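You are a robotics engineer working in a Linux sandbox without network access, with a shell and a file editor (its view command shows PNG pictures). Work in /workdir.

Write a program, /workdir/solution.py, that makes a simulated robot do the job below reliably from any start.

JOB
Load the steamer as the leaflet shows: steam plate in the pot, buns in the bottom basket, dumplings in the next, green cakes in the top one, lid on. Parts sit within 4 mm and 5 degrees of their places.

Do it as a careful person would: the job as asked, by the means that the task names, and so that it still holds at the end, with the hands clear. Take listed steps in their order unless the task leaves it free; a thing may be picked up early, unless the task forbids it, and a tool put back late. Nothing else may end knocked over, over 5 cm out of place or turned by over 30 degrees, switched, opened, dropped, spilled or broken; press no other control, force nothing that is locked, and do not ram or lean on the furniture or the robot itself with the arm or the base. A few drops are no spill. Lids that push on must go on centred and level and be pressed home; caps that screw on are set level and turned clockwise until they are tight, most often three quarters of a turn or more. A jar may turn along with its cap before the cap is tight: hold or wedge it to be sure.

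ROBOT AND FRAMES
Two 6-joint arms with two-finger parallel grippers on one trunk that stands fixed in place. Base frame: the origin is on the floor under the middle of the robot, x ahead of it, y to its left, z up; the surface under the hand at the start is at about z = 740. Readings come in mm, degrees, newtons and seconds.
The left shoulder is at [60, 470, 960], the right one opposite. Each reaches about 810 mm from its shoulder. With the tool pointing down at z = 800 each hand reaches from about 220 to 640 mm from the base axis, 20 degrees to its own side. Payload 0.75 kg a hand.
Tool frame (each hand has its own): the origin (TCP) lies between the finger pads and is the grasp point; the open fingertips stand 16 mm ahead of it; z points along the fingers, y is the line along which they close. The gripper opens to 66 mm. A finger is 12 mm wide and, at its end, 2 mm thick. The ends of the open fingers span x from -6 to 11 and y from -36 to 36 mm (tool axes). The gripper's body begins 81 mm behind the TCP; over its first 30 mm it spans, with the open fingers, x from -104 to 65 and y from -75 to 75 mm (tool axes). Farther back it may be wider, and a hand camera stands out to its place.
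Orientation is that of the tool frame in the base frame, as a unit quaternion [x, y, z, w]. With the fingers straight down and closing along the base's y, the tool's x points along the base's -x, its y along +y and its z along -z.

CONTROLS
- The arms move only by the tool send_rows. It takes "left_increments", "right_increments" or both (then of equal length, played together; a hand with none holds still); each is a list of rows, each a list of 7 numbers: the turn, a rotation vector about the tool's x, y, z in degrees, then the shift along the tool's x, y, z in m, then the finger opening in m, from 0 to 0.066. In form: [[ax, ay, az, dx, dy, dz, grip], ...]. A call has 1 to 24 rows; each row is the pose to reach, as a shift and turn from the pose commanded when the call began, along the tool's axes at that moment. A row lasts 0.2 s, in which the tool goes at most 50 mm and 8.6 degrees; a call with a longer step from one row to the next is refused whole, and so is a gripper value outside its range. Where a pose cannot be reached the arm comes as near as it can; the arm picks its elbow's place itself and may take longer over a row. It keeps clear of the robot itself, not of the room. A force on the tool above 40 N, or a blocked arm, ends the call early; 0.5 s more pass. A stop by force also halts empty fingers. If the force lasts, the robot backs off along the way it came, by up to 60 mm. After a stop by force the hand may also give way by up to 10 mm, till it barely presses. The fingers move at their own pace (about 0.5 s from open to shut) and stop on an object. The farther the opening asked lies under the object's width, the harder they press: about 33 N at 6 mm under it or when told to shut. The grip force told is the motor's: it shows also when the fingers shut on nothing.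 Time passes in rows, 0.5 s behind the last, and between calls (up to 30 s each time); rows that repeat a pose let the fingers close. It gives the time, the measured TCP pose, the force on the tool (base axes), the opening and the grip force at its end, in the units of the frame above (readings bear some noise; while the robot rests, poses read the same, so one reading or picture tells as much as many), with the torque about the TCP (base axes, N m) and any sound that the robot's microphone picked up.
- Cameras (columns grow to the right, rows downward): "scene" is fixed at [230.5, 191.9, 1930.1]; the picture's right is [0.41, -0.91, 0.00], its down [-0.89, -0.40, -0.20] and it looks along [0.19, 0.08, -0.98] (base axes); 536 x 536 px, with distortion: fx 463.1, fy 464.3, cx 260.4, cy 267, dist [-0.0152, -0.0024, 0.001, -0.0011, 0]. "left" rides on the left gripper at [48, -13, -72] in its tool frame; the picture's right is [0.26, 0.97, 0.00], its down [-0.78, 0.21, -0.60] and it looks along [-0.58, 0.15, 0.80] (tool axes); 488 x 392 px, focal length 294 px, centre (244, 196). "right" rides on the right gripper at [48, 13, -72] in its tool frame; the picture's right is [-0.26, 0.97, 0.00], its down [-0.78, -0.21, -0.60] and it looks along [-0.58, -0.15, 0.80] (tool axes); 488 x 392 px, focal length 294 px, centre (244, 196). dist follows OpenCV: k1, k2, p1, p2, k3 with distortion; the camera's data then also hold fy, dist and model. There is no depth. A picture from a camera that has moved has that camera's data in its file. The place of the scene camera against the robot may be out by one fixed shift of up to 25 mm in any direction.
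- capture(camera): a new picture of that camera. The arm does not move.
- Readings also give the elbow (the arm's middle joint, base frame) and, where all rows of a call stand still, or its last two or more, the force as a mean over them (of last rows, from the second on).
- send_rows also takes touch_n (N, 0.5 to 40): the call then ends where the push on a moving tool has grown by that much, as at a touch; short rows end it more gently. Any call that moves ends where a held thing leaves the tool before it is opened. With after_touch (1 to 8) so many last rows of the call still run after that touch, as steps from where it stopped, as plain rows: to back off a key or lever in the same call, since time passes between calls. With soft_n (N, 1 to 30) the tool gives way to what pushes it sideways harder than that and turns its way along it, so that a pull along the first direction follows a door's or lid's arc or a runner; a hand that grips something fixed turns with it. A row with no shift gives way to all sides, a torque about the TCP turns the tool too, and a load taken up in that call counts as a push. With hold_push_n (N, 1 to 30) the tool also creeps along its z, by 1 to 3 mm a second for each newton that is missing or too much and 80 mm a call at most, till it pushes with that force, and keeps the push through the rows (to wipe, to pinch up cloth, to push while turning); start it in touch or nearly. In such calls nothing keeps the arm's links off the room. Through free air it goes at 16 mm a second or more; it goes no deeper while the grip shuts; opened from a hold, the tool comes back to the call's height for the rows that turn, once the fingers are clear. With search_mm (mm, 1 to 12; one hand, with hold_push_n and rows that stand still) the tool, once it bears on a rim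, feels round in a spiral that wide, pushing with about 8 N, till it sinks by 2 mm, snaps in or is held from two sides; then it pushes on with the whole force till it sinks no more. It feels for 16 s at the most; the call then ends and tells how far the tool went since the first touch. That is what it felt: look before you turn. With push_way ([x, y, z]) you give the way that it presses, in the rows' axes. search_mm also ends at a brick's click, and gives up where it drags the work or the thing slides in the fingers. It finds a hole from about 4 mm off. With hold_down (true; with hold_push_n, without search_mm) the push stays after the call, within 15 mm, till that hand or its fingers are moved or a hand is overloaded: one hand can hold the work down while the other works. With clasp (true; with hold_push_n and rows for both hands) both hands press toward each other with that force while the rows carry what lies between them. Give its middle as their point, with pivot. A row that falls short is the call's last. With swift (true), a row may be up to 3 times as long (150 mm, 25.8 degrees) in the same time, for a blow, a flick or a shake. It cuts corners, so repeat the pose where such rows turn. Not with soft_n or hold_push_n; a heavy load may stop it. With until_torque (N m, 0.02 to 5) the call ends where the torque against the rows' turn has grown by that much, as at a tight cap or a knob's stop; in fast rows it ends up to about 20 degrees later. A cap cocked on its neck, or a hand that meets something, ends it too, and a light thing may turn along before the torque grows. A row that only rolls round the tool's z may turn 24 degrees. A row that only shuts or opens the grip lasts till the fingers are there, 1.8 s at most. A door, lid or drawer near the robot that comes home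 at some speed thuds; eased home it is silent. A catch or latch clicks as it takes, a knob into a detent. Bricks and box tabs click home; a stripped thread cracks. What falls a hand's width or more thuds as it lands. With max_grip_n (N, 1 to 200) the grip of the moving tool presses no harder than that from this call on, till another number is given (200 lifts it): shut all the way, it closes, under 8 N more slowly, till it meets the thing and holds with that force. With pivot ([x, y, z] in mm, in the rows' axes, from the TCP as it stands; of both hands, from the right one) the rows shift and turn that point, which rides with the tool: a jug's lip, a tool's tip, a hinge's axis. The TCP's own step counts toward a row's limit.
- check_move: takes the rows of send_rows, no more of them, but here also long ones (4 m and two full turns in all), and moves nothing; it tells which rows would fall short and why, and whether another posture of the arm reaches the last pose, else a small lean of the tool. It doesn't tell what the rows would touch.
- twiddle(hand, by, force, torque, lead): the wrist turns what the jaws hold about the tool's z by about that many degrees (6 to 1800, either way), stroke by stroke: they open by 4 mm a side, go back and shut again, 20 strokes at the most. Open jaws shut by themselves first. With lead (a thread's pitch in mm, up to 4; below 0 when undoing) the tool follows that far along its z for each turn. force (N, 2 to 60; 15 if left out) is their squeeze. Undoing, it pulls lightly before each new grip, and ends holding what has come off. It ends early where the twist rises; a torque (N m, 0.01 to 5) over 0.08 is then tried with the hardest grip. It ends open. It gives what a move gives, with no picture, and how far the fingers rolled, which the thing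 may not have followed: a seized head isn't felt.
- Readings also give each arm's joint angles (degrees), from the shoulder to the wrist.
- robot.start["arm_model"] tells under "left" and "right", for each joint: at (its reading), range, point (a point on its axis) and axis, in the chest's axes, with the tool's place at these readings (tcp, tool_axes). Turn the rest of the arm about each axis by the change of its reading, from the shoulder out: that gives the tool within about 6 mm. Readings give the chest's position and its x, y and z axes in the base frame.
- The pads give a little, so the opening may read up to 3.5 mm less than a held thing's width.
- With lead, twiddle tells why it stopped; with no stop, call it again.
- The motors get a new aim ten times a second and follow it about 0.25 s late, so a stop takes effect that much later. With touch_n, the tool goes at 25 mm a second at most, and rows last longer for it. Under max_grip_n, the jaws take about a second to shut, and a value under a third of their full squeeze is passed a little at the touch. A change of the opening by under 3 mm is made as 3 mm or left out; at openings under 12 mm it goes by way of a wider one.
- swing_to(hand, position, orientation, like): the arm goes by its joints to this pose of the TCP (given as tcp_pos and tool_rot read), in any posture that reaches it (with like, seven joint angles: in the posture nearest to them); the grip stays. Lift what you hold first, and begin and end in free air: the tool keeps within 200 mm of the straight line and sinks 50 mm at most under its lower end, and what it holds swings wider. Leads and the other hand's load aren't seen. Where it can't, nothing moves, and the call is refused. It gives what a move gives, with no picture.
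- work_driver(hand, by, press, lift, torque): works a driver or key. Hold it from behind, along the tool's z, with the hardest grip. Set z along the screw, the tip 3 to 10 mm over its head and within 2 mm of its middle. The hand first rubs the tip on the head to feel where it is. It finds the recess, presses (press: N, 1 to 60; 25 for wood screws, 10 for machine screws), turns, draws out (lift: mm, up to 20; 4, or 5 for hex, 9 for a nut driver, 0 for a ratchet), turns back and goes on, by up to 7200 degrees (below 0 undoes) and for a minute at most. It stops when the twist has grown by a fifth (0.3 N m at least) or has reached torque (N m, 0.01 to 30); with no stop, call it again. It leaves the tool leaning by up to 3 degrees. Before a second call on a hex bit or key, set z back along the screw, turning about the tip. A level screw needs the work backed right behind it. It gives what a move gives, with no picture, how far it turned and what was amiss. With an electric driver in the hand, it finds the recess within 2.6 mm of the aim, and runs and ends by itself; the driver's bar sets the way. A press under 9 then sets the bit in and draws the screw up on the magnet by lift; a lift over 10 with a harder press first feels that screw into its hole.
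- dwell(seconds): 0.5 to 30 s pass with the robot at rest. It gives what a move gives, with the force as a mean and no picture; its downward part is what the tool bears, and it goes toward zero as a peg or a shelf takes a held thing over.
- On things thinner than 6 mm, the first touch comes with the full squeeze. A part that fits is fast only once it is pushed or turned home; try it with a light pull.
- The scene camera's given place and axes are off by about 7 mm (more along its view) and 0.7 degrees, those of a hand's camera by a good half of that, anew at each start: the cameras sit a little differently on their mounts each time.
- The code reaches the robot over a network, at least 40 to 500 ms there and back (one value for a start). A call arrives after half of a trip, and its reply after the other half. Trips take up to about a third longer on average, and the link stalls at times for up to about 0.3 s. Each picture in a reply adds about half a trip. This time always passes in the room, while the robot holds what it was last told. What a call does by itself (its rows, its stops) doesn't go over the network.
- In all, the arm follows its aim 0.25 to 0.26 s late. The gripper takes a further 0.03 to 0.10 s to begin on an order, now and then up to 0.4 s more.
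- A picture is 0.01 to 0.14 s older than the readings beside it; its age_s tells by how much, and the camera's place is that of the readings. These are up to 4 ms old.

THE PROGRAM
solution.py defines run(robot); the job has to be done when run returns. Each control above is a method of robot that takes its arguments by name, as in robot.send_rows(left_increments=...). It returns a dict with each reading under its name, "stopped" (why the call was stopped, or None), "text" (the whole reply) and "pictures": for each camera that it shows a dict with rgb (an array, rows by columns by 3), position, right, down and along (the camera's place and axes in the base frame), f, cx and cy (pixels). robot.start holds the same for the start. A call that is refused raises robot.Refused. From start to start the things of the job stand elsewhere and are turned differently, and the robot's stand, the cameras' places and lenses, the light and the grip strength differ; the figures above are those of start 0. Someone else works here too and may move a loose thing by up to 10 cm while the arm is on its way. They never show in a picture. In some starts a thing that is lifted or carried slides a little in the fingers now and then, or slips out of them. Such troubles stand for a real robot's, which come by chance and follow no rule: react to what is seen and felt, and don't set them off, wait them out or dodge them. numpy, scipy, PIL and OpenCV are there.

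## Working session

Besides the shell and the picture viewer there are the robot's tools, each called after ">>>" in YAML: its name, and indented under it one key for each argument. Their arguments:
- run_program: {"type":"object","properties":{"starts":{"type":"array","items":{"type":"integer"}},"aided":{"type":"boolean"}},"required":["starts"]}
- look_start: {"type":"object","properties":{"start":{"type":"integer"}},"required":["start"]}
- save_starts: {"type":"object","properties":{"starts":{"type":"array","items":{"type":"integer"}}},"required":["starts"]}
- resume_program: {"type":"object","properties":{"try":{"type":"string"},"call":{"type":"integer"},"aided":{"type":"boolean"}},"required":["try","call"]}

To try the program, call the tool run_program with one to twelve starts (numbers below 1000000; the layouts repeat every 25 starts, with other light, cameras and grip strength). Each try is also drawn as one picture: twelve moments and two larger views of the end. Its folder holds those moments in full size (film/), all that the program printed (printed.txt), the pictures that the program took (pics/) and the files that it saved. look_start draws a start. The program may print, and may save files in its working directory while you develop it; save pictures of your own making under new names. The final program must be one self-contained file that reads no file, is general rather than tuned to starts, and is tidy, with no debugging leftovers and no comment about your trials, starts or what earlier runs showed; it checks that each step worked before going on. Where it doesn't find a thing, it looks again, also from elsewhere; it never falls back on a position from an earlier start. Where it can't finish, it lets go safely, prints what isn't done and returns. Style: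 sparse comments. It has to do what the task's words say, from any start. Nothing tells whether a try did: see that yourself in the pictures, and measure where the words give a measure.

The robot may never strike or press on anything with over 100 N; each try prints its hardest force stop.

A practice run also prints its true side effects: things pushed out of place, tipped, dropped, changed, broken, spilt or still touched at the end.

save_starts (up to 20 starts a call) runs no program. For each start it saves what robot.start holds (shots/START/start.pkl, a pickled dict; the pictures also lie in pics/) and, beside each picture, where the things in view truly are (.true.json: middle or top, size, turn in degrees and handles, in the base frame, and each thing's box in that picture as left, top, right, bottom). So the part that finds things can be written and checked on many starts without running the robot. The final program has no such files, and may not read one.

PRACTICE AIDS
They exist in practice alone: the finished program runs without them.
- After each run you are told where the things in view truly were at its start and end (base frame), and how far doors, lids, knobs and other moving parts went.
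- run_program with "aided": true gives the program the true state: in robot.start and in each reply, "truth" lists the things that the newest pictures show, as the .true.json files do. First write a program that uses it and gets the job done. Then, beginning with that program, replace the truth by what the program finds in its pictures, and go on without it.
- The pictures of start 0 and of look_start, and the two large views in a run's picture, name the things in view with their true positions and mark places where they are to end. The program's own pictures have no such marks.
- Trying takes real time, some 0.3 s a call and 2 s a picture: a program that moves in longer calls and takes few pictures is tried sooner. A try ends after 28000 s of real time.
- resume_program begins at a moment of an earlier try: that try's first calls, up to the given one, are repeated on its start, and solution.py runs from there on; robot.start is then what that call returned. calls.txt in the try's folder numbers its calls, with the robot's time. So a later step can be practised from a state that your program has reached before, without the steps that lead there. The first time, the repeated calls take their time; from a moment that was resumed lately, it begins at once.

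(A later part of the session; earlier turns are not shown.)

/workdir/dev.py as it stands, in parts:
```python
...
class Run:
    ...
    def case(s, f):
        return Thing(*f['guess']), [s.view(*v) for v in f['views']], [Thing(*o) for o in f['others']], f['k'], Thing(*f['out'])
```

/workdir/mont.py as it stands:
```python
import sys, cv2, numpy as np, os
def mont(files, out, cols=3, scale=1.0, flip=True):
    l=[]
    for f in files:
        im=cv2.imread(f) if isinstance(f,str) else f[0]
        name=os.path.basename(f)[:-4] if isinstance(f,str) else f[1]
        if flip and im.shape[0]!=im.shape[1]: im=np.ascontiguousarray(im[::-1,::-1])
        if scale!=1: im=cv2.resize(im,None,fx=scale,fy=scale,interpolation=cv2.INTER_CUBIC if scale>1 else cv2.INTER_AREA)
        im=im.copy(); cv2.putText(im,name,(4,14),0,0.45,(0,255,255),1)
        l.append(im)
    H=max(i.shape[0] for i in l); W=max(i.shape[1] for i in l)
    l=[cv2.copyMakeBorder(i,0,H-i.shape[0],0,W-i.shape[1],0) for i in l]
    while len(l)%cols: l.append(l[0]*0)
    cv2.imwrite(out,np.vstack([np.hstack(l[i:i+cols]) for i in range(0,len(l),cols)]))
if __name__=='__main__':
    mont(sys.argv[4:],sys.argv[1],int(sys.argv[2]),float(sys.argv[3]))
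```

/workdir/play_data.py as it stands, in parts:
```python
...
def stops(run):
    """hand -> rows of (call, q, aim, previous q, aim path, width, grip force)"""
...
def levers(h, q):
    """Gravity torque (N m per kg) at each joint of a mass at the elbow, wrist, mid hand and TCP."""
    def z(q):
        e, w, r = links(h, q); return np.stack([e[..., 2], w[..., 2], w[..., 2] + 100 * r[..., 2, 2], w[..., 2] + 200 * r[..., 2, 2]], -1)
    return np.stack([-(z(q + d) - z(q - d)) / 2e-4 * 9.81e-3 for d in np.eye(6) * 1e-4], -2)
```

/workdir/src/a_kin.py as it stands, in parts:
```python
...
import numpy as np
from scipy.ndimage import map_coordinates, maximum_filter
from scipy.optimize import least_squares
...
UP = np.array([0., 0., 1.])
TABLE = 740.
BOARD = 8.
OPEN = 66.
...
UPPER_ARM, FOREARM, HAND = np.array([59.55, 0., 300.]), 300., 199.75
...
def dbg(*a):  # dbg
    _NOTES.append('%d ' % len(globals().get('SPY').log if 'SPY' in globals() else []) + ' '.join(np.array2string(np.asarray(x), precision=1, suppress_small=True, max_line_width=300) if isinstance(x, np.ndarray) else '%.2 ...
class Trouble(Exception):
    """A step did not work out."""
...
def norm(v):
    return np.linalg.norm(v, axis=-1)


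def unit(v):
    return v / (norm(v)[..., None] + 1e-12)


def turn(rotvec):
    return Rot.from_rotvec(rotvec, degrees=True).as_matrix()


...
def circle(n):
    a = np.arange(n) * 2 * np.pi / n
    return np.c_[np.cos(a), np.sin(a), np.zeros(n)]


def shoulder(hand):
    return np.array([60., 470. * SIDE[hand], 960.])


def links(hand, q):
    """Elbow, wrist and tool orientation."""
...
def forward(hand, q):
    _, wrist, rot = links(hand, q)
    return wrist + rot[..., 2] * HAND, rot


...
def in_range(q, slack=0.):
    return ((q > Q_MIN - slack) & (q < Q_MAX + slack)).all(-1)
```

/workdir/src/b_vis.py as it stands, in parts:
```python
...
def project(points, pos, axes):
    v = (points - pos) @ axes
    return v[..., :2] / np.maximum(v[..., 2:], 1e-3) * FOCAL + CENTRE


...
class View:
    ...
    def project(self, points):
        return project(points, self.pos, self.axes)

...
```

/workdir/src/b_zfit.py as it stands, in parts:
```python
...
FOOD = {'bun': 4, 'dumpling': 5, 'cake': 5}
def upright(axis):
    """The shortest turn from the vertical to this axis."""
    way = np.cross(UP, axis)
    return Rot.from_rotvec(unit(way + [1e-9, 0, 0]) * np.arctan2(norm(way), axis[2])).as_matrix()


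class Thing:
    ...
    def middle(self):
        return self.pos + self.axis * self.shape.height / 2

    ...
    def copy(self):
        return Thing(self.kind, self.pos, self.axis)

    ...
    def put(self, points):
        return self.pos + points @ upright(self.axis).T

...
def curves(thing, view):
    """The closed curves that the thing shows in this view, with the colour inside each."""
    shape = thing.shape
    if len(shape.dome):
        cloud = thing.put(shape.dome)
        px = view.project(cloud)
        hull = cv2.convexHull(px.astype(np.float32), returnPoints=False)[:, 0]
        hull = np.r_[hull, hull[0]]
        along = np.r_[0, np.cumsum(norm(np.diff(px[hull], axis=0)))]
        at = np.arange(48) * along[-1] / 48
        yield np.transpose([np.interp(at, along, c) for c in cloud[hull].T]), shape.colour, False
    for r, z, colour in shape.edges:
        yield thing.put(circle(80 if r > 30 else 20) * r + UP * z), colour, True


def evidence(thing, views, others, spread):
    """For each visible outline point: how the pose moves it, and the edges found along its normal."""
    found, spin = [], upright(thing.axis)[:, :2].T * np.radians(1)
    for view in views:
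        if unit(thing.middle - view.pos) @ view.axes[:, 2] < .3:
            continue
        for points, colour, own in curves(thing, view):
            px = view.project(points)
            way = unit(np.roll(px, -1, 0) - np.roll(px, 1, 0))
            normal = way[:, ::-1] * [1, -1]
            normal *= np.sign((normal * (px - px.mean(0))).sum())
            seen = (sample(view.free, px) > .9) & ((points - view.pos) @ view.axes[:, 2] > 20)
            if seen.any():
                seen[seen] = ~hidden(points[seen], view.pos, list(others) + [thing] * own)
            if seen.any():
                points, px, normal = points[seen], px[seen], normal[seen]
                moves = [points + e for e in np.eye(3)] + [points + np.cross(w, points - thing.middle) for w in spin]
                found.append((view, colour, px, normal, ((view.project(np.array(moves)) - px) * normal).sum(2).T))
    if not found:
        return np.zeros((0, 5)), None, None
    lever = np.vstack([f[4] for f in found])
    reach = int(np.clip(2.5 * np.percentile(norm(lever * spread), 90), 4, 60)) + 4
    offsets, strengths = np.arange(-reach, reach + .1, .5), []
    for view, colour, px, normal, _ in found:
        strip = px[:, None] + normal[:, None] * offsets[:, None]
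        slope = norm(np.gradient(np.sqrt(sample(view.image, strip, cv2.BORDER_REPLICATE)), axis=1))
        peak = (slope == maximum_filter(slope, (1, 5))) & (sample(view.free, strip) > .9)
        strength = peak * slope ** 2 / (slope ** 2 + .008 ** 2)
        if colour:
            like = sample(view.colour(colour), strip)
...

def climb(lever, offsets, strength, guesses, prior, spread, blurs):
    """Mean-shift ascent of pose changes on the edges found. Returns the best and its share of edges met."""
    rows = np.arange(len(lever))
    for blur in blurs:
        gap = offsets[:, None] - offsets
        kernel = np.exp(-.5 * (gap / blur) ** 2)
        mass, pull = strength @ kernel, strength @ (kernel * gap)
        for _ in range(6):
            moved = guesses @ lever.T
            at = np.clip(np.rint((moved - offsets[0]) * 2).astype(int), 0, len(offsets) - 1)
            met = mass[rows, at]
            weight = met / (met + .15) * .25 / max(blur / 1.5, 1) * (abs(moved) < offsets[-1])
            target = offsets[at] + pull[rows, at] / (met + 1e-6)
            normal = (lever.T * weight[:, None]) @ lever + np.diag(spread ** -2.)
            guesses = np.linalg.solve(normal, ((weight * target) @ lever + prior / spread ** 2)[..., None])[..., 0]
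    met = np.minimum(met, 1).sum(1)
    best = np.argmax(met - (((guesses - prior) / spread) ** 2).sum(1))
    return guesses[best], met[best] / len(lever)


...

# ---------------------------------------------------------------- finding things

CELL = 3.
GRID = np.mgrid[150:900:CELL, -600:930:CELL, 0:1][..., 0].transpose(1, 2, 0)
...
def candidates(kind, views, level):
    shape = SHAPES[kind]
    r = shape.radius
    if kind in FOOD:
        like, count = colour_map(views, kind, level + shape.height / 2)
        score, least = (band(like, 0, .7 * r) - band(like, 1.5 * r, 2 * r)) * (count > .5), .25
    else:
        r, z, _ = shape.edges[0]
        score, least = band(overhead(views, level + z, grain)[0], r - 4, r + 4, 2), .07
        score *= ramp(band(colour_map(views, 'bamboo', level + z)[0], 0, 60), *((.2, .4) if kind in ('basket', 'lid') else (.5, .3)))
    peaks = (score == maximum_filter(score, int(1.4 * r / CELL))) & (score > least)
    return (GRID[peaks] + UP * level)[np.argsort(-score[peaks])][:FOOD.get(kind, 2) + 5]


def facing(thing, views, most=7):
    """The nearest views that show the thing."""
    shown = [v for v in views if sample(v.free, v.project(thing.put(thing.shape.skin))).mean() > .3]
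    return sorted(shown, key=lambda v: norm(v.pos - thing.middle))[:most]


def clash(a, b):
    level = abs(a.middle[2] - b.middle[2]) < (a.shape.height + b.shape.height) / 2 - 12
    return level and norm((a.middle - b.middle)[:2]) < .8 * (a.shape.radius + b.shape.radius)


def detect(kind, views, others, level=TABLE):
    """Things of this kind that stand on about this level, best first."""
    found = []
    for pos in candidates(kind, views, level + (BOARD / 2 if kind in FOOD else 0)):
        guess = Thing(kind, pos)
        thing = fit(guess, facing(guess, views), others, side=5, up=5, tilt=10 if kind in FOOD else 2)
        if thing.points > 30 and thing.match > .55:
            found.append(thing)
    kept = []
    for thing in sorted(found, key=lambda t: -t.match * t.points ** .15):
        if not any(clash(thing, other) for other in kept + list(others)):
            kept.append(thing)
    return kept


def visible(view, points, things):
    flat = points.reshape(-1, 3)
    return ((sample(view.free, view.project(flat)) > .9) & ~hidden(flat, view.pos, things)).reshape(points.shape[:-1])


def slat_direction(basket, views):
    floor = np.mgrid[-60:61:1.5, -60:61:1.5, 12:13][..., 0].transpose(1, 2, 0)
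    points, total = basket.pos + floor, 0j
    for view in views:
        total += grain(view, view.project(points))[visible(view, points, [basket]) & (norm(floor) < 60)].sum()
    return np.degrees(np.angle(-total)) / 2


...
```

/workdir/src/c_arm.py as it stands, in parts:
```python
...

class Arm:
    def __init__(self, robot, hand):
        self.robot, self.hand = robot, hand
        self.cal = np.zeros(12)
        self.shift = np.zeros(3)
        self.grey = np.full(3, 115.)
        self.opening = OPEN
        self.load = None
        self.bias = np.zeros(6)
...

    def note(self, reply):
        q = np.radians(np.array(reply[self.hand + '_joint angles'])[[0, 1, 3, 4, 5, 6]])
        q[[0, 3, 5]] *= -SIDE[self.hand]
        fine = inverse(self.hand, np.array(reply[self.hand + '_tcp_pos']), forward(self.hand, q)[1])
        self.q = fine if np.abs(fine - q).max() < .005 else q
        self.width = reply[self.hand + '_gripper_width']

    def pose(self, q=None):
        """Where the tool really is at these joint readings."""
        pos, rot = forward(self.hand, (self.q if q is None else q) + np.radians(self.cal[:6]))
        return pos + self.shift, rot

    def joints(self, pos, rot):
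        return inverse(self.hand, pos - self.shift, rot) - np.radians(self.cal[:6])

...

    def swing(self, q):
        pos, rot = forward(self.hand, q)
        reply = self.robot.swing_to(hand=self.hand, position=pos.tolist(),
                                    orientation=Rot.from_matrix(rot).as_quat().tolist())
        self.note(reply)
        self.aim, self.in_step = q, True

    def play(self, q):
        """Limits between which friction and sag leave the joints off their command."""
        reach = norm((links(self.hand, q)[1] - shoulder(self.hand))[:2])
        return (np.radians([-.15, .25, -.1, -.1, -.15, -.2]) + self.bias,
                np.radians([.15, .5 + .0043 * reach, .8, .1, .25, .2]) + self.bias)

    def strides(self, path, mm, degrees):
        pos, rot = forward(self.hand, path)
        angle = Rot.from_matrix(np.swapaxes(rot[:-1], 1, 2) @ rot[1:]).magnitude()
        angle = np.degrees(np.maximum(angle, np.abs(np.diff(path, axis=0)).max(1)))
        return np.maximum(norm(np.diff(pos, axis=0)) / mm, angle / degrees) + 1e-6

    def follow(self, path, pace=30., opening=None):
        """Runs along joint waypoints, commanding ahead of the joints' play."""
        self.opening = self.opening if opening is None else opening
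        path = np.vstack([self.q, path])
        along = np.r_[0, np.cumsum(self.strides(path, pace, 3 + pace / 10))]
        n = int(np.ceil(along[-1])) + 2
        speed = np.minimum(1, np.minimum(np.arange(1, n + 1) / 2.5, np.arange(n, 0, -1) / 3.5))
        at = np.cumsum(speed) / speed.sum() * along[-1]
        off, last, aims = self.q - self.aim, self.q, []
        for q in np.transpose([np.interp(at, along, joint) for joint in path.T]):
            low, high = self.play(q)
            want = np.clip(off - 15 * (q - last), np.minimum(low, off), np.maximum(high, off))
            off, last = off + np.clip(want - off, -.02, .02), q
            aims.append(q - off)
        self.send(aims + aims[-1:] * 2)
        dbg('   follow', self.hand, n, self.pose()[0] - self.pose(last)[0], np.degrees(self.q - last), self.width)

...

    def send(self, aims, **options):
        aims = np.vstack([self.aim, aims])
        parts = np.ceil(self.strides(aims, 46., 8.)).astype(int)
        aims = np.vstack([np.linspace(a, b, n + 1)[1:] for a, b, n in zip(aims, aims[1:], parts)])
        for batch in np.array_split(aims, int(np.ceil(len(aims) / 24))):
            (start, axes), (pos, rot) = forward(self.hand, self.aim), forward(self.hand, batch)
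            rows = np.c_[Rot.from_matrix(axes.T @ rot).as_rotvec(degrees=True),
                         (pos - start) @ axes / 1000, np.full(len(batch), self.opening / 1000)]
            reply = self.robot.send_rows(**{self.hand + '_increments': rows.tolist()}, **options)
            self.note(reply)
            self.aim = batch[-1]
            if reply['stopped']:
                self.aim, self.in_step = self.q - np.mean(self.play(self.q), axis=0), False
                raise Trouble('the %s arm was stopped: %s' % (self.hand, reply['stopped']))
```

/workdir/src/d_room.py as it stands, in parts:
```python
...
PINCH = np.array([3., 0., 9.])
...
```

View /workdir/tmp/a.png

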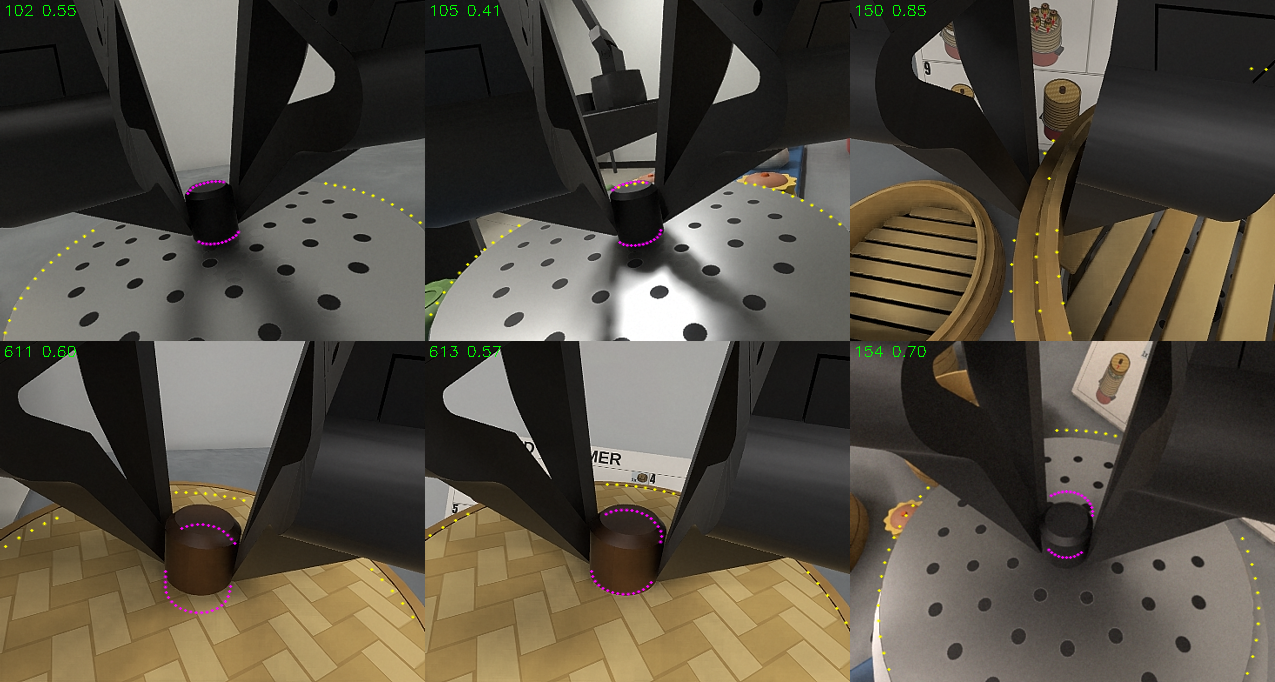

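```bash
cd /workdir && cat > tmp/t7.py <<'EOF'
import sys; sys.path.insert(0,'/workdir')
from play_data import *
A = []
for r in ['runs/011_start0', 'runs/011_start1', 'runs/011_start4']:
  S = stops(r)
  for h in S:
    D = [d for d in S[h] if np.abs(d['path'][-1] - d['path'][-2]).max() < 1e-6 and (d['i'] < 100 or (r[-1] == '0' and d['i'] < 350))]
    q = np.array([d['q'] for d in D]); off = np.degrees(q - np.array([d['aim'] for d in D])); L = levers(h, q)[..., 2] / 9.81
    dq = np.degrees(q - np.array([d['q0'] for d in D])); dc = np.array([np.degrees(d['path'][-1] - d['path'][max(0, len(d['path']) - 6)]) for d in D])
    A.append((off, L, np.where((abs(dq) > .5) & (dq * dc > 0) & (abs(dc) > .15), np.sign(dq), 0)))
off, L, sgn = map(np.vstack, zip(*A))
for j in range(6):
    ok = sgn[:, j] != 0; s = sgn[ok, j]; g = L[ok, j]
    X = np.c_[np.ones(ok.sum()), g, -s, -s * abs(g)]
    c = least_squares(lambda c: np.r_[X @ c - off[ok, j], c * .05], np.zeros(4), loss='soft_l1', f_scale=.15).x
    print(j + 1, ok.sum(), c, 'lever %.2f..%.2f' % (g.min(), g.max()), 'sd %.2f' % (1.48 * np.median(abs(X @ c - off[ok, j]))))
EOF
python3 tmp/t7.py
```

```text
1 200 [0.02 0.   0.15 0.  ] lever -0.00..-0.00 sd 0.16
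2 270 [-0.26  3.63  0.13  2.02] lever 0.21..0.64 sd 0.20
3 255 [0.21 0.14 0.31 0.24] lever 0.16..0.35 sd 0.24
4 198 [-0.02  6.48  0.11  1.3 ] lever -0.06..0.05 sd 0.13
5 259 [0.05 4.26 0.14 1.32] lever -0.05..0.06 sd 0.22
6 228 [0.07 0.   0.18 0.  ] lever -0.00..-0.00 sd 0.23
```

```bash
cd /workdir && cp -r src tmp/src_v1 && python3 - <<'EOF'
s = open('src/c_arm.py').read()
a = s.index('class Arm:'); b = s.index('    def note(')
s = s[:a] + '''# Friction holds a joint within a band about its sagged command. Degrees, and degrees per m of lever.
SAG = np.array([[0, -.26, .2, 0, .05, 0], [0, 3.6, .15, 6.4, 4.3, 0]])
BAND = np.array([[.15, .13, .31, .11, .14, .18], [0, 2., .24, 1.3, 1.3, 0]])


class Arm:
    def __init__(self, robot, hand):
        self.robot, self.hand = robot, hand
        self.other = self.load = None
        self.cal, self.shift, self.bias = np.zeros(12), np.zeros(3), np.zeros(6)
        self.grey = np.full(3, 115.)
        self.note(robot.start)
        self.aim, self.opening = self.q, OPEN

''' + s[b:]
a = s.index('    def swing('); b = s.index('    def strides(')
s = s[:a] + '''    def swing(self, q):
        pos, rot = forward(self.hand, q)
        self.aim = q
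        self.heed(self.robot.swing_to(hand=self.hand, position=pos.tolist(),
                                      orientation=Rot.from_matrix(rot).as_quat().tolist()))

    def heed(self, reply):
        for arm in (self, self.other):
            arm.note(reply)
            if reply['stopped']:
                arm.aim, arm.bias = arm.q, np.zeros(6)
        if reply['stopped']:
            raise Trouble('the %s arm was %s' % (self.hand, reply['stopped'].split(';')[0]))

    def play(self, q):
        """How far the joints sag at this posture, and half the width of their friction band."""
        _, wrist, rot = links(self.hand, q + np.vstack([np.zeros(6), np.eye(6)]) / 1000)
        height = wrist[:, 2] + rot[:, 2, 2] * HAND / 2
        lever = height[0] - height[1:]
        return np.radians(SAG[0] + SAG[1] * lever) + self.bias, np.radians(BAND[0] + BAND[1] * abs(lever))

''' + s[b:]
a = s.index('    def follow('); b = s.index('    def send(')
s = s[:a] + '''    def follow(self, path, pace=30., touching=False):
        """Runs along joint waypoints, leading by the friction band, and ends with the command in its middle."""
        path = np.vstack([self.q, path])
        along = np.r_[0, np.cumsum(self.strides(path, pace, 3 + pace / 10))]
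        n = int(np.ceil(along[-1])) + 1
        speed = np.minimum(1, np.minimum(np.arange(1, n + 1) / 2.5, np.arange(n, 0, -1) / 3.5))
        at = np.cumsum(speed) / speed.sum() * along[-1]
        steps, aims = np.transpose([np.interp(at, along, joint) for joint in path.T]), []
        for q, earlier in zip(steps, np.vstack([path[[0] * 4], steps])):
            sag, band = self.play(q)
            aims.append(q - sag + np.clip(4 * (q - earlier), -band, band))
        self.send(aims + aims[-1:] * 3 + [path[-1] - sag])
        if not touching:
            self.bias += np.clip(.3 * (self.q - path[-1]), -.003, .003)
        dbg('   follow', self.hand, n, self.pose()[0] - self.pose(path[-1])[0], np.degrees(self.q - path[-1]), self.width, np.degrees(self.bias))

    def line(self, pos, rot, pace=12.):
        """Moves the tool straight to this pose."""
        here, now = self.pose()
        share = np.linspace(0, 1, 9)[1:, None]
        swing = Rot.from_matrix(rot @ now.T).as_rotvec(degrees=True)
        path = self.joints(here + share * (pos - here), turn(share * swing) @ now)
        if not in_range(path[-1], np.radians(5)):
            raise Trouble('a pose is out of reach')
        self.follow(path, pace)

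    def raised(self, q, height):
        """These joints with the tool lifted by the shoulder alone."""
        return q - np.eye(6)[1] * height / norm((forward(self.hand, q)[0] - shoulder(self.hand))[:2])

    def settle(self, q, within, point=np.zeros(3)):
        """Corrects till a point that rides with the tool is that close to where these joints put it."""
        goal, axes = self.pose(q)
        for _ in range(5):
            pos, rot = self.pose()
            if norm((pos - goal + (rot - axes) @ point) * [1, 1, .3]) < within:
                break
            self.follow([q], 12.)

    def lower(self, height):
        self.follow([self.raised(self.q, -height)], 4., touching=True)

    def set_fingers(self, opening, **options):
        self.opening = opening
        for _ in range(4):
            before = self.width
            self.send([self.aim] * 3, **options)
            if abs(self.width - before) < .5 or abs(self.width - opening) < 1:
                break

''' + s[b:]
a = s.index("            reply = self.robot.send_rows(")
s = s[:a] + '''            self.aim = batch[-1]
            self.heed(self.robot.send_rows(**{self.hand + '_increments': rows.tolist()}, **options))
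'''
open('src/c_arm.py', 'w').write(s)

s = open('src/b_zfit.py').read()
a = s.index('    for r, z, colour in shape.edges:'); b = s.index('def evidence(')
s = s[:a] + '''    for r, z, colour in shape.edges:
        near = norm(thing.put(circle(12) * r + UP * z) - view.pos).min() < 150
        yield thing.put(circle(20 if r < 30 else 200 if near else 80) * r + UP * z), colour, True


''' + s[b:]
s = s.replace('''def evidence(thing, views, others, spread):
    """For each visible outline point: how the pose moves it, and the edges found along its normal."""
    found, spin = [], upright(thing.axis)[:, :2].T * np.radians(1)
    for view in views:
        if unit(thing.middle - view.pos) @ view.axes[:, 2] < .3:''', '''def evidence(thing, views, others, modes, share):
    """For each visible outline point: how each mode moves it, and the edges found along its normal."""
    found = []
    for view in views:
        if unit(thing.middle - view.pos) @ view.axes[:, 2] < .3:''')
s = s.replace('''                moves = [points + e for e in np.eye(3)] + [points + np.cross(w, points - thing.middle) for w in spin]
                found.append((view, colour, px, normal, ((view.project(np.array(moves)) - px) * normal).sum(2).T))''',
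'''                moves = modes[:, None, :3] + np.cross(np.radians(modes[:, None, 3:]), points - thing.middle)
                found.append((view, colour, px, normal, 20 * ((view.project(points + moves / 20) - px) * normal).sum(2).T))''')
s = s.replace("np.percentile(norm(lever * spread), 90), 4, 60)", "share * np.percentile(norm(lever), 90), 4, 60)")
a = s.index('def climb('); b = s.index('# ---------------------------------------------------------------- finding things')
s = s[:a] + '''def climb(lever, offsets, strength, guesses, prior):
    """Mean-shift ascent of pose changes on the edges found. Returns the best and its share of edges met."""
    rows = np.arange(len(lever))
    for blur in [b for b in (8, 4, 2) if b < offsets[-1] / 4] + [1.2, 1.]:
        gap = offsets[:, None] - offsets
        kernel = np.exp(-.5 * (gap / blur) ** 2)
        mass, pull = strength @ kernel, strength @ (kernel * gap)
        for _ in range(6):
            moved = guesses @ lever.T
            at = np.clip(np.rint((moved - offsets[0]) * 2).astype(int), 0, len(offsets) - 1)
            met = mass[rows, at]
            weight = met / (met + .15) * .25 / max(blur / 1.5, 1) * (abs(moved) < offsets[-1])
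            target = offsets[at] + pull[rows, at] / (met + 1e-6)
            normal = (lever.T * weight[:, None]) @ lever + np.eye(len(prior))
            guesses = np.linalg.solve(normal, ((weight * target) @ lever + prior)[..., None])[..., 0]
    met = np.minimum(met, 1).sum(1)
    best = np.argmax(met - ((guesses - prior) ** 2).sum(1))
    return guesses[best], met[best] / len(lever)


def fit(thing, views, others=(), side=4., up=3., tilt=3., modes=None):
    """The pose near the thing's that best explains the views.

    It may differ by about the given spreads, or along modes: rows of a shift and a turn about its middle.
    """
    if modes is None:
        modes = block_diag(np.diag([side, side, up]), upright(thing.axis)[:, :2].T * tilt)
    now, total, dice = thing.copy(), np.zeros(len(modes)), np.random.default_rng(0)
    for share in (1, .25, .05):
        lever, offsets, strength = evidence(now, views, others, modes, share)
        if len(lever) < 12:
            break
        guesses = np.vstack([0 * total, dice.normal(size=(int(40 * share), len(modes))) * share])
        step, now.match = climb(lever, offsets, strength, guesses, -total)
        total = total + step
        now.axis, now.points = turn(total @ modes[:, 3:]) @ thing.axis, len(lever)
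        now.pos = thing.middle + total @ modes[:, :3] - now.axis * now.shape.height / 2
    return now


def worth(thing):
    return thing.points * (thing.match - .45)


def fit_tumbled(thing, views, others):
    """As fit, for a thing that may lean, and for food that may lie on its side or upside down."""
    best = fit(thing, views, others, side=5, up=5, tilt=10 if thing.kind in FOOD else 2)
    if best.match > .72 or best.points < 30:
        return best
    axes = np.vstack([circle(8), unit(circle(5) + UP), UP, -UP]) if thing.kind in FOOD else unit(circle(6) + 5 * UP)
    guesses = [Thing(thing.kind, best.middle - axis * thing.shape.height / 2, axis) for axis in axes]
    spreads = (3, 3, 16) if thing.kind in FOOD else (7, 7, 5)
    return max([best] + [fit(guess, views, others, *spreads) for guess in guesses], key=worth)


''' + s[b:]
a = s.index('    peaks = (score =='); b = s.index('def facing(')
s = s[:a] + '''    peaks = (score == maximum_filter(score, int(1.4 * r / CELL))) & (score > least)
    return [(s, Thing(kind, pos + UP * level)) for s, pos in zip(score[peaks], GRID[peaks])]


''' + s[b:]
a = s.index('def detect('); b = s.index('def visible(')
s = s[:a] + '''def detect(kind, views, others, levels=(TABLE,), most=1):
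    """New things of this kind that stand on about these levels, best first."""
    rise = BOARD / 2 if kind in FOOD else 0
    guesses, found = [], []
    for _, guess in sorted(sum([candidates(kind, views, z + rise) for z in levels], []), key=lambda c: -c[0]):
        if len(guesses) < most + 5 and not any(clash(guess, other) for other in guesses + list(others)):
            guesses.append(guess)
    for guess in guesses:
        if sum(t.match > .72 for t in found) < most:
            found.append(fit_tumbled(guess, facing(guess, views, 5), others))
    kept = []
    for thing in sorted(found, key=lambda t: -t.match * t.points ** .15):
        if thing.points > 30 and thing.match > .56 and not any(clash(thing, other) for other in kept + list(others)):
            kept.append(thing)
    return kept[:most]


''' + s[b:]
s = s.replace("def facing(thing, views, most=7):", "def facing(thing, views, most=5):").replace("facing(guess, views, 5)", "facing(guess, views)")
open('src/b_zfit.py', 'w').write(s)
s = open('src/a_kin.py').read()
s = s.replace("from scipy.ndimage", "from scipy.linalg import block_diag\nfrom scipy.ndimage")
open('src/a_kin.py', 'w').write(s)
EOF
cat > tmp/t10.py <<'EOF'
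import sys; sys.path.insert(0,'/workdir')
from dev import *
def held_modes(arm, thing, rot, pos):
    pinch = pos + rot @ PINCH; basket = thing.kind == 'basket'
    turns = rot.T * np.array([[2.5 if basket else 1.], [4.], [2.5 if basket else 1.]])
    return np.vstack([np.c_[rot.T * np.array([[3.], [.5], [3.]]), np.zeros((3, 3))], np.c_[np.cross(np.radians(turns), thing.middle - pinch), turns]])
for r in ('runs/011_start0', 'runs/011_start4'):
  R = Run(r)
  for f in R.fits:
    if f['by'].startswith('check_load') and f['guess'][0] not in FOOD:
        g, views, others, k, out = R.case(f); v = views[0]; pos, rot = v.arm.pose(v.q)
        new = fit(g, views, modes=held_modes(v.arm, g, rot, pos))
        T = [t for t in R.log[v.index][2]['truth'] if g.kind in t['name'] and norm(t['centre'] - g.middle) < 30]
        print(f['call'], g.kind, 'old', (out.middle - pos) @ rot, '%.2f' % f['match'], 'new', (new.middle - pos) @ rot, 57.3 * new.axis[:3] @ rot[:, :2], '%.2f %d' % (new.match, new.points), 'tilt %.1f' % new.tilt, 
              *([T[0]['tilt'], T[0]['centre'] - new.middle, (T[0]['yaw'] + 90) % 180 - 90] if T else []), '%.1f' % slat_direction(new, views) if g.kind == 'basket' else '')
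EOF
python3 tmp/t10.py
```

```text
102 plate old [4.61 0.06 9.98] 0.55 new [ 4.45  0.01 10.2 ] [-37.51   0.11] 0.62 83 tilt 0.1 1 [ 2.38 -6.23 -0.58] -87.0 
105 plate old [10.04  1.18  8.85] 0.41 new [6.59 1.   8.55] [-35.96   0.65] 0.56 91 tilt 1.0 2 [ 2.34 -2.04  0.18] 28.0 
109 plate old [10.28  1.41  8.29] 0.37 new [11.36  1.11  5.04] [-34.25   0.55] 0.56 91 tilt 1.9 6 [-1.88  1.7   0.36] 28.0 
125 plate old [1.46 0.22 8.38] 0.69 new [ 1.72 -0.27  8.44] [ 0.8  -0.43] 0.77 87 tilt 0.6 0 [ 2.96 -4.49 -1.53] 29.0 
127 plate old [1.61 0.18 8.24] 0.67 new [1.55 0.45 8.18] [0.47 0.54] 0.77 86 tilt 0.6 1 [ 5.44 -6.81 -1.17] 74.0 
131 plate old [1.78 0.27 8.29] 0.69 new [1.72 0.19 8.27] [0.87 0.13] 0.80 86 tilt 0.3 1 [ 5.56 -7.43 -1.49] 74.0 
148 basket old [  3.31 -76.94  10.49] 0.79 new [  3.11 -76.58  11.82] [0.37 1.18] 0.82 42 tilt 1.2 0 [ 6.47 -4.87 -0.67] -40.0 -36.7
150 basket old [  3.33 -77.14   9.85] 0.85 new [  3.25 -76.85  11.1 ] [0.47 1.44] 0.81 43 tilt 0.4 2 [ 5.52 -6.2  -1.98] -28.0 -22.2
154 basket old [  3.24 -77.15   9.93] 0.84 new [  3.25 -77.35   9.1 ] [0.03 2.7 ] 0.86 41 tilt 0.6 3 [ 5.49 -5.78 -4.42] -28.0 -21.7
244 basket old [  1.49 -76.48  10.73] 0.74 new [  1.22 -76.07  12.04] [1.34 0.14] 0.77 43 tilt 0.7 1 [10.43 -6.2   2.84] 14.0 12.6
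246 basket old [  1.9  -76.75   9.47] 0.73 new [  1.98 -76.76   9.84] [1.27 1.02] 0.82 42 tilt 0.4 2 [ 5.15 -6.86 -1.94] -33.0 -24.7
250 basket old [  1.98 -76.78   9.57] 0.80 new [  2.25 -77.05   8.62] [0.71 1.8 ] 0.80 43 tilt 0.5 2 [ 5.61 -6.53 -2.63] -33.0 -24.9
419 basket old [ -0.42 -76.06   7.59] 0.78 new [ -0.2  -76.71   5.21] [1.37 1.17] 0.76 38 tilt 2.1 0 [ 7.27 -5.94 -2.22] 87.0 88.3
422 basket old [ -0.79 -76.15   7.19] 0.81 new [ -1.06 -75.44   9.71] [ 0.89 -0.94] 0.79 39 tilt 1.0 1 [ 5.2  -8.18  1.37] -29.0 -28.5
426 basket old [ -1.1  -76.02   7.26] 0.78 new [ -1.25 -75.48   9.34] [ 0.73 -0.67] 0.74 38 tilt 0.8 1 [ 5.3  -8.53  1.18] -29.0 -28.1
611 lid old [ 6.    0.56 22.73] 0.60 new [ 5.76  0.13 23.  ] [-23.67  -0.6 ] 0.73 70 tilt 0.4 
613 lid old [ 5.9   0.64 22.82] 0.57 new [ 5.85  0.87 22.97] [-23.64  -0.15] 0.71 71 tilt 0.9 
616 lid old [ 5.91  0.56 22.75] 0.58 new [ 5.93  0.74 22.93] [-23.63  -0.18] 0.72 72 tilt 0.4 
132 plate old [ 5.61 -0.35  9.99] 0.68 new [ 5.66 -0.28  9.91] [-12.37  -0.06] 0.76 82 tilt 1.1 1 [-1.09  5.07 -0.03] 75.0 
134 plate old [ 5.94 -0.52  9.7 ] 0.69 new [5.82 0.08 9.77] [-12.3    0.23] 0.82 81 tilt 0.6 1 [-2.55  3.37 -0.38] -60.0 
137 plate old [ 5.92 -0.6   9.82] 0.66 new [ 5.89 -0.51  9.84] [-12.3   -0.27] 0.78 80 tilt 0.5 1 [-2.7   3.72 -0.86] -60.0 
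152 plate old [3.13 0.69 8.69] 0.65 new [3.27 0.29 8.74] [ 1.06 -0.05] 0.76 103 tilt 0.6 0 [-3.91  1.92 -0.07] -61.0 
154 plate old [ 2.85 -0.    8.68] 0.70 new [2.78 0.37 8.65] [ 0.61 -0.02] 0.80 102 tilt 1.0 1 [-4.18  2.57 -0.04] 29.0 
156 plate old [ 4.38 -0.27  6.67] 0.66 new [ 2.88 -0.05  8.36] [ 0.82 -0.52] 0.82 103 tilt 0.3 0 [-4.26  2.91  0.71] 29.0 
173 basket old [  4.9  -76.54  11.2 ] 0.83 new [  5.13 -76.05  12.89] [0.26 0.13] 0.81 59 tilt 0.4 0 [-5.77  2.27  1.15] -42.0 -39.4
175 basket old [  5.48 -76.42  11.23] 0.84 new [  5.7  -76.61  10.51] [0.16 1.55] 0.80 60 tilt 1.1 2 [-4.65  2.83 -0.46] -30.0 -25.5
179 basket old [  5.52 -76.5   11.07] 0.85 new [  5.63 -76.6   10.48] [0.16 1.63] 0.80 60 tilt 0.5 1 [-4.59  3.36 -0.51] -30.0 -24.1
510 basket old [ -2.06 -76.06   8.93] 0.74 new [ -2.77 -75.72  10.37] [ 0.9 -0.5] 0.80 72 tilt 0.2 0 [-6.14  2.53  2.91] -85.0 -83.9
512 basket old [ -2.53 -75.81  10.08] 0.75 new [ -1.93 -76.17   8.65] [ 0.44 -0.02] 0.76 70 tilt 0.0 0 [-3.39  2.88  0.98] -28.0 -32.8
516 basket old [ -3.34 -76.25   9.69] 0.39 new [ -9.27 -75.68   8.93] [ 5.67 -1.12] 0.48 82 tilt 4.8 12 [-11.21  -3.16   4.92] -28.0 -21.0
533 basket old [ 9.87 73.43 12.25] 0.61 new [ 5.23 76.69  8.43] [-3.18 -5.18] 0.42 79 tilt 6.5 4 [ -9.76   5.22 -26.89] -42.0 -46.6
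535 basket old [ 9.36 73.23 12.36] 0.56 new [ 8.17 73.81 10.3 ] [-0.42  2.3 ] 0.46 74 tilt 1.8 2 [ -4.26   2.13 -24.92] -40.0 -41.7
539 basket old [ 9.37 72.95 11.72] 0.56 new [ 9.51 73.06 10.86] [-4.65  2.79] 0.51 71 tilt 1.3 3 [ -2.97   1.42 -24.3 ] -40.0 -41.0
597 basket old [-0.65 76.36 11.49] 0.68 new [-2.36 76.33 14.56] [0.58 0.54] 0.80 120 tilt 11.9 12 [-5.33  2.35  0.76] 8.0 11.9
599 basket old [ 0.62 75.1  11.3 ] 0.62 new [-2.06 76.14 14.26] [0.23 0.59] 0.66 121 tilt 1.2 0 [-5.36  3.61  1.7 ] -33.0 -42.0
603 basket old [ 0.23 75.13 11.22] 0.66 new [ 1.1  75.24  9.68] [-0.01 -2.94] 0.65 130 tilt 0.6 2 [-2.45  1.87 -3.  ] -33.0 -44.1
736 basket old [ 1.66 75.76  9.77] 0.66 new [-1.03 76.53 13.69] [0.61 1.03] 0.73 118 tilt 1.4 1 [-5.98  3.03  1.26] 49.0 48.2
738 basket old [ 2.06 75.55  9.7 ] 0.67 new [ 1.99 75.53  9.82] [ 0.28 -2.22] 0.66 126 tilt 0.7 3 [-4.2   1.48 -2.62] -34.0 -45.6
741 basket old [ 1.49 75.75  9.55] 0.59 new [ 1.84 75.64  9.38] [ 0.34 -2.61] 0.60 127 tilt 0.5 3 [-4.42  1.31 -2.66] -34.0 -40.6
950 lid old [ 4.54  0.29 17.87] 0.59 new [ 3.71 -0.41 21.06] [-23.33   1.58] 0.73 61 tilt 1.7 
952 lid old [ 4.87  0.25 17.61] 0.60 new [ 4.8   0.36 17.74] [-24.16   0.16] 0.73 55 tilt 1.3 
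956 lid old [ 4.9   0.23 17.53] 0.62 new [ 4.81  0.24 17.73] [-24.19   0.05] 0.72 56 tilt 1.2 
972 lid old [ 8.56 -0.16 19.83] 0.63 new [ 7.32  0.45 23.13] [-23.09   0.32] 0.73 77 tilt 0.4 
974 lid old [ 8.69 -0.15 19.72] 0.60 new [ 8.66  0.   19.82] [-23.94   1.72] 0.70 74 tilt 0.8 
978 lid old [ 8.66 -0.07 19.81] 0.58 new [ 8.62 -0.04 19.9 ] [-23.8    1.67] 0.71 74 tilt 0.2 
```

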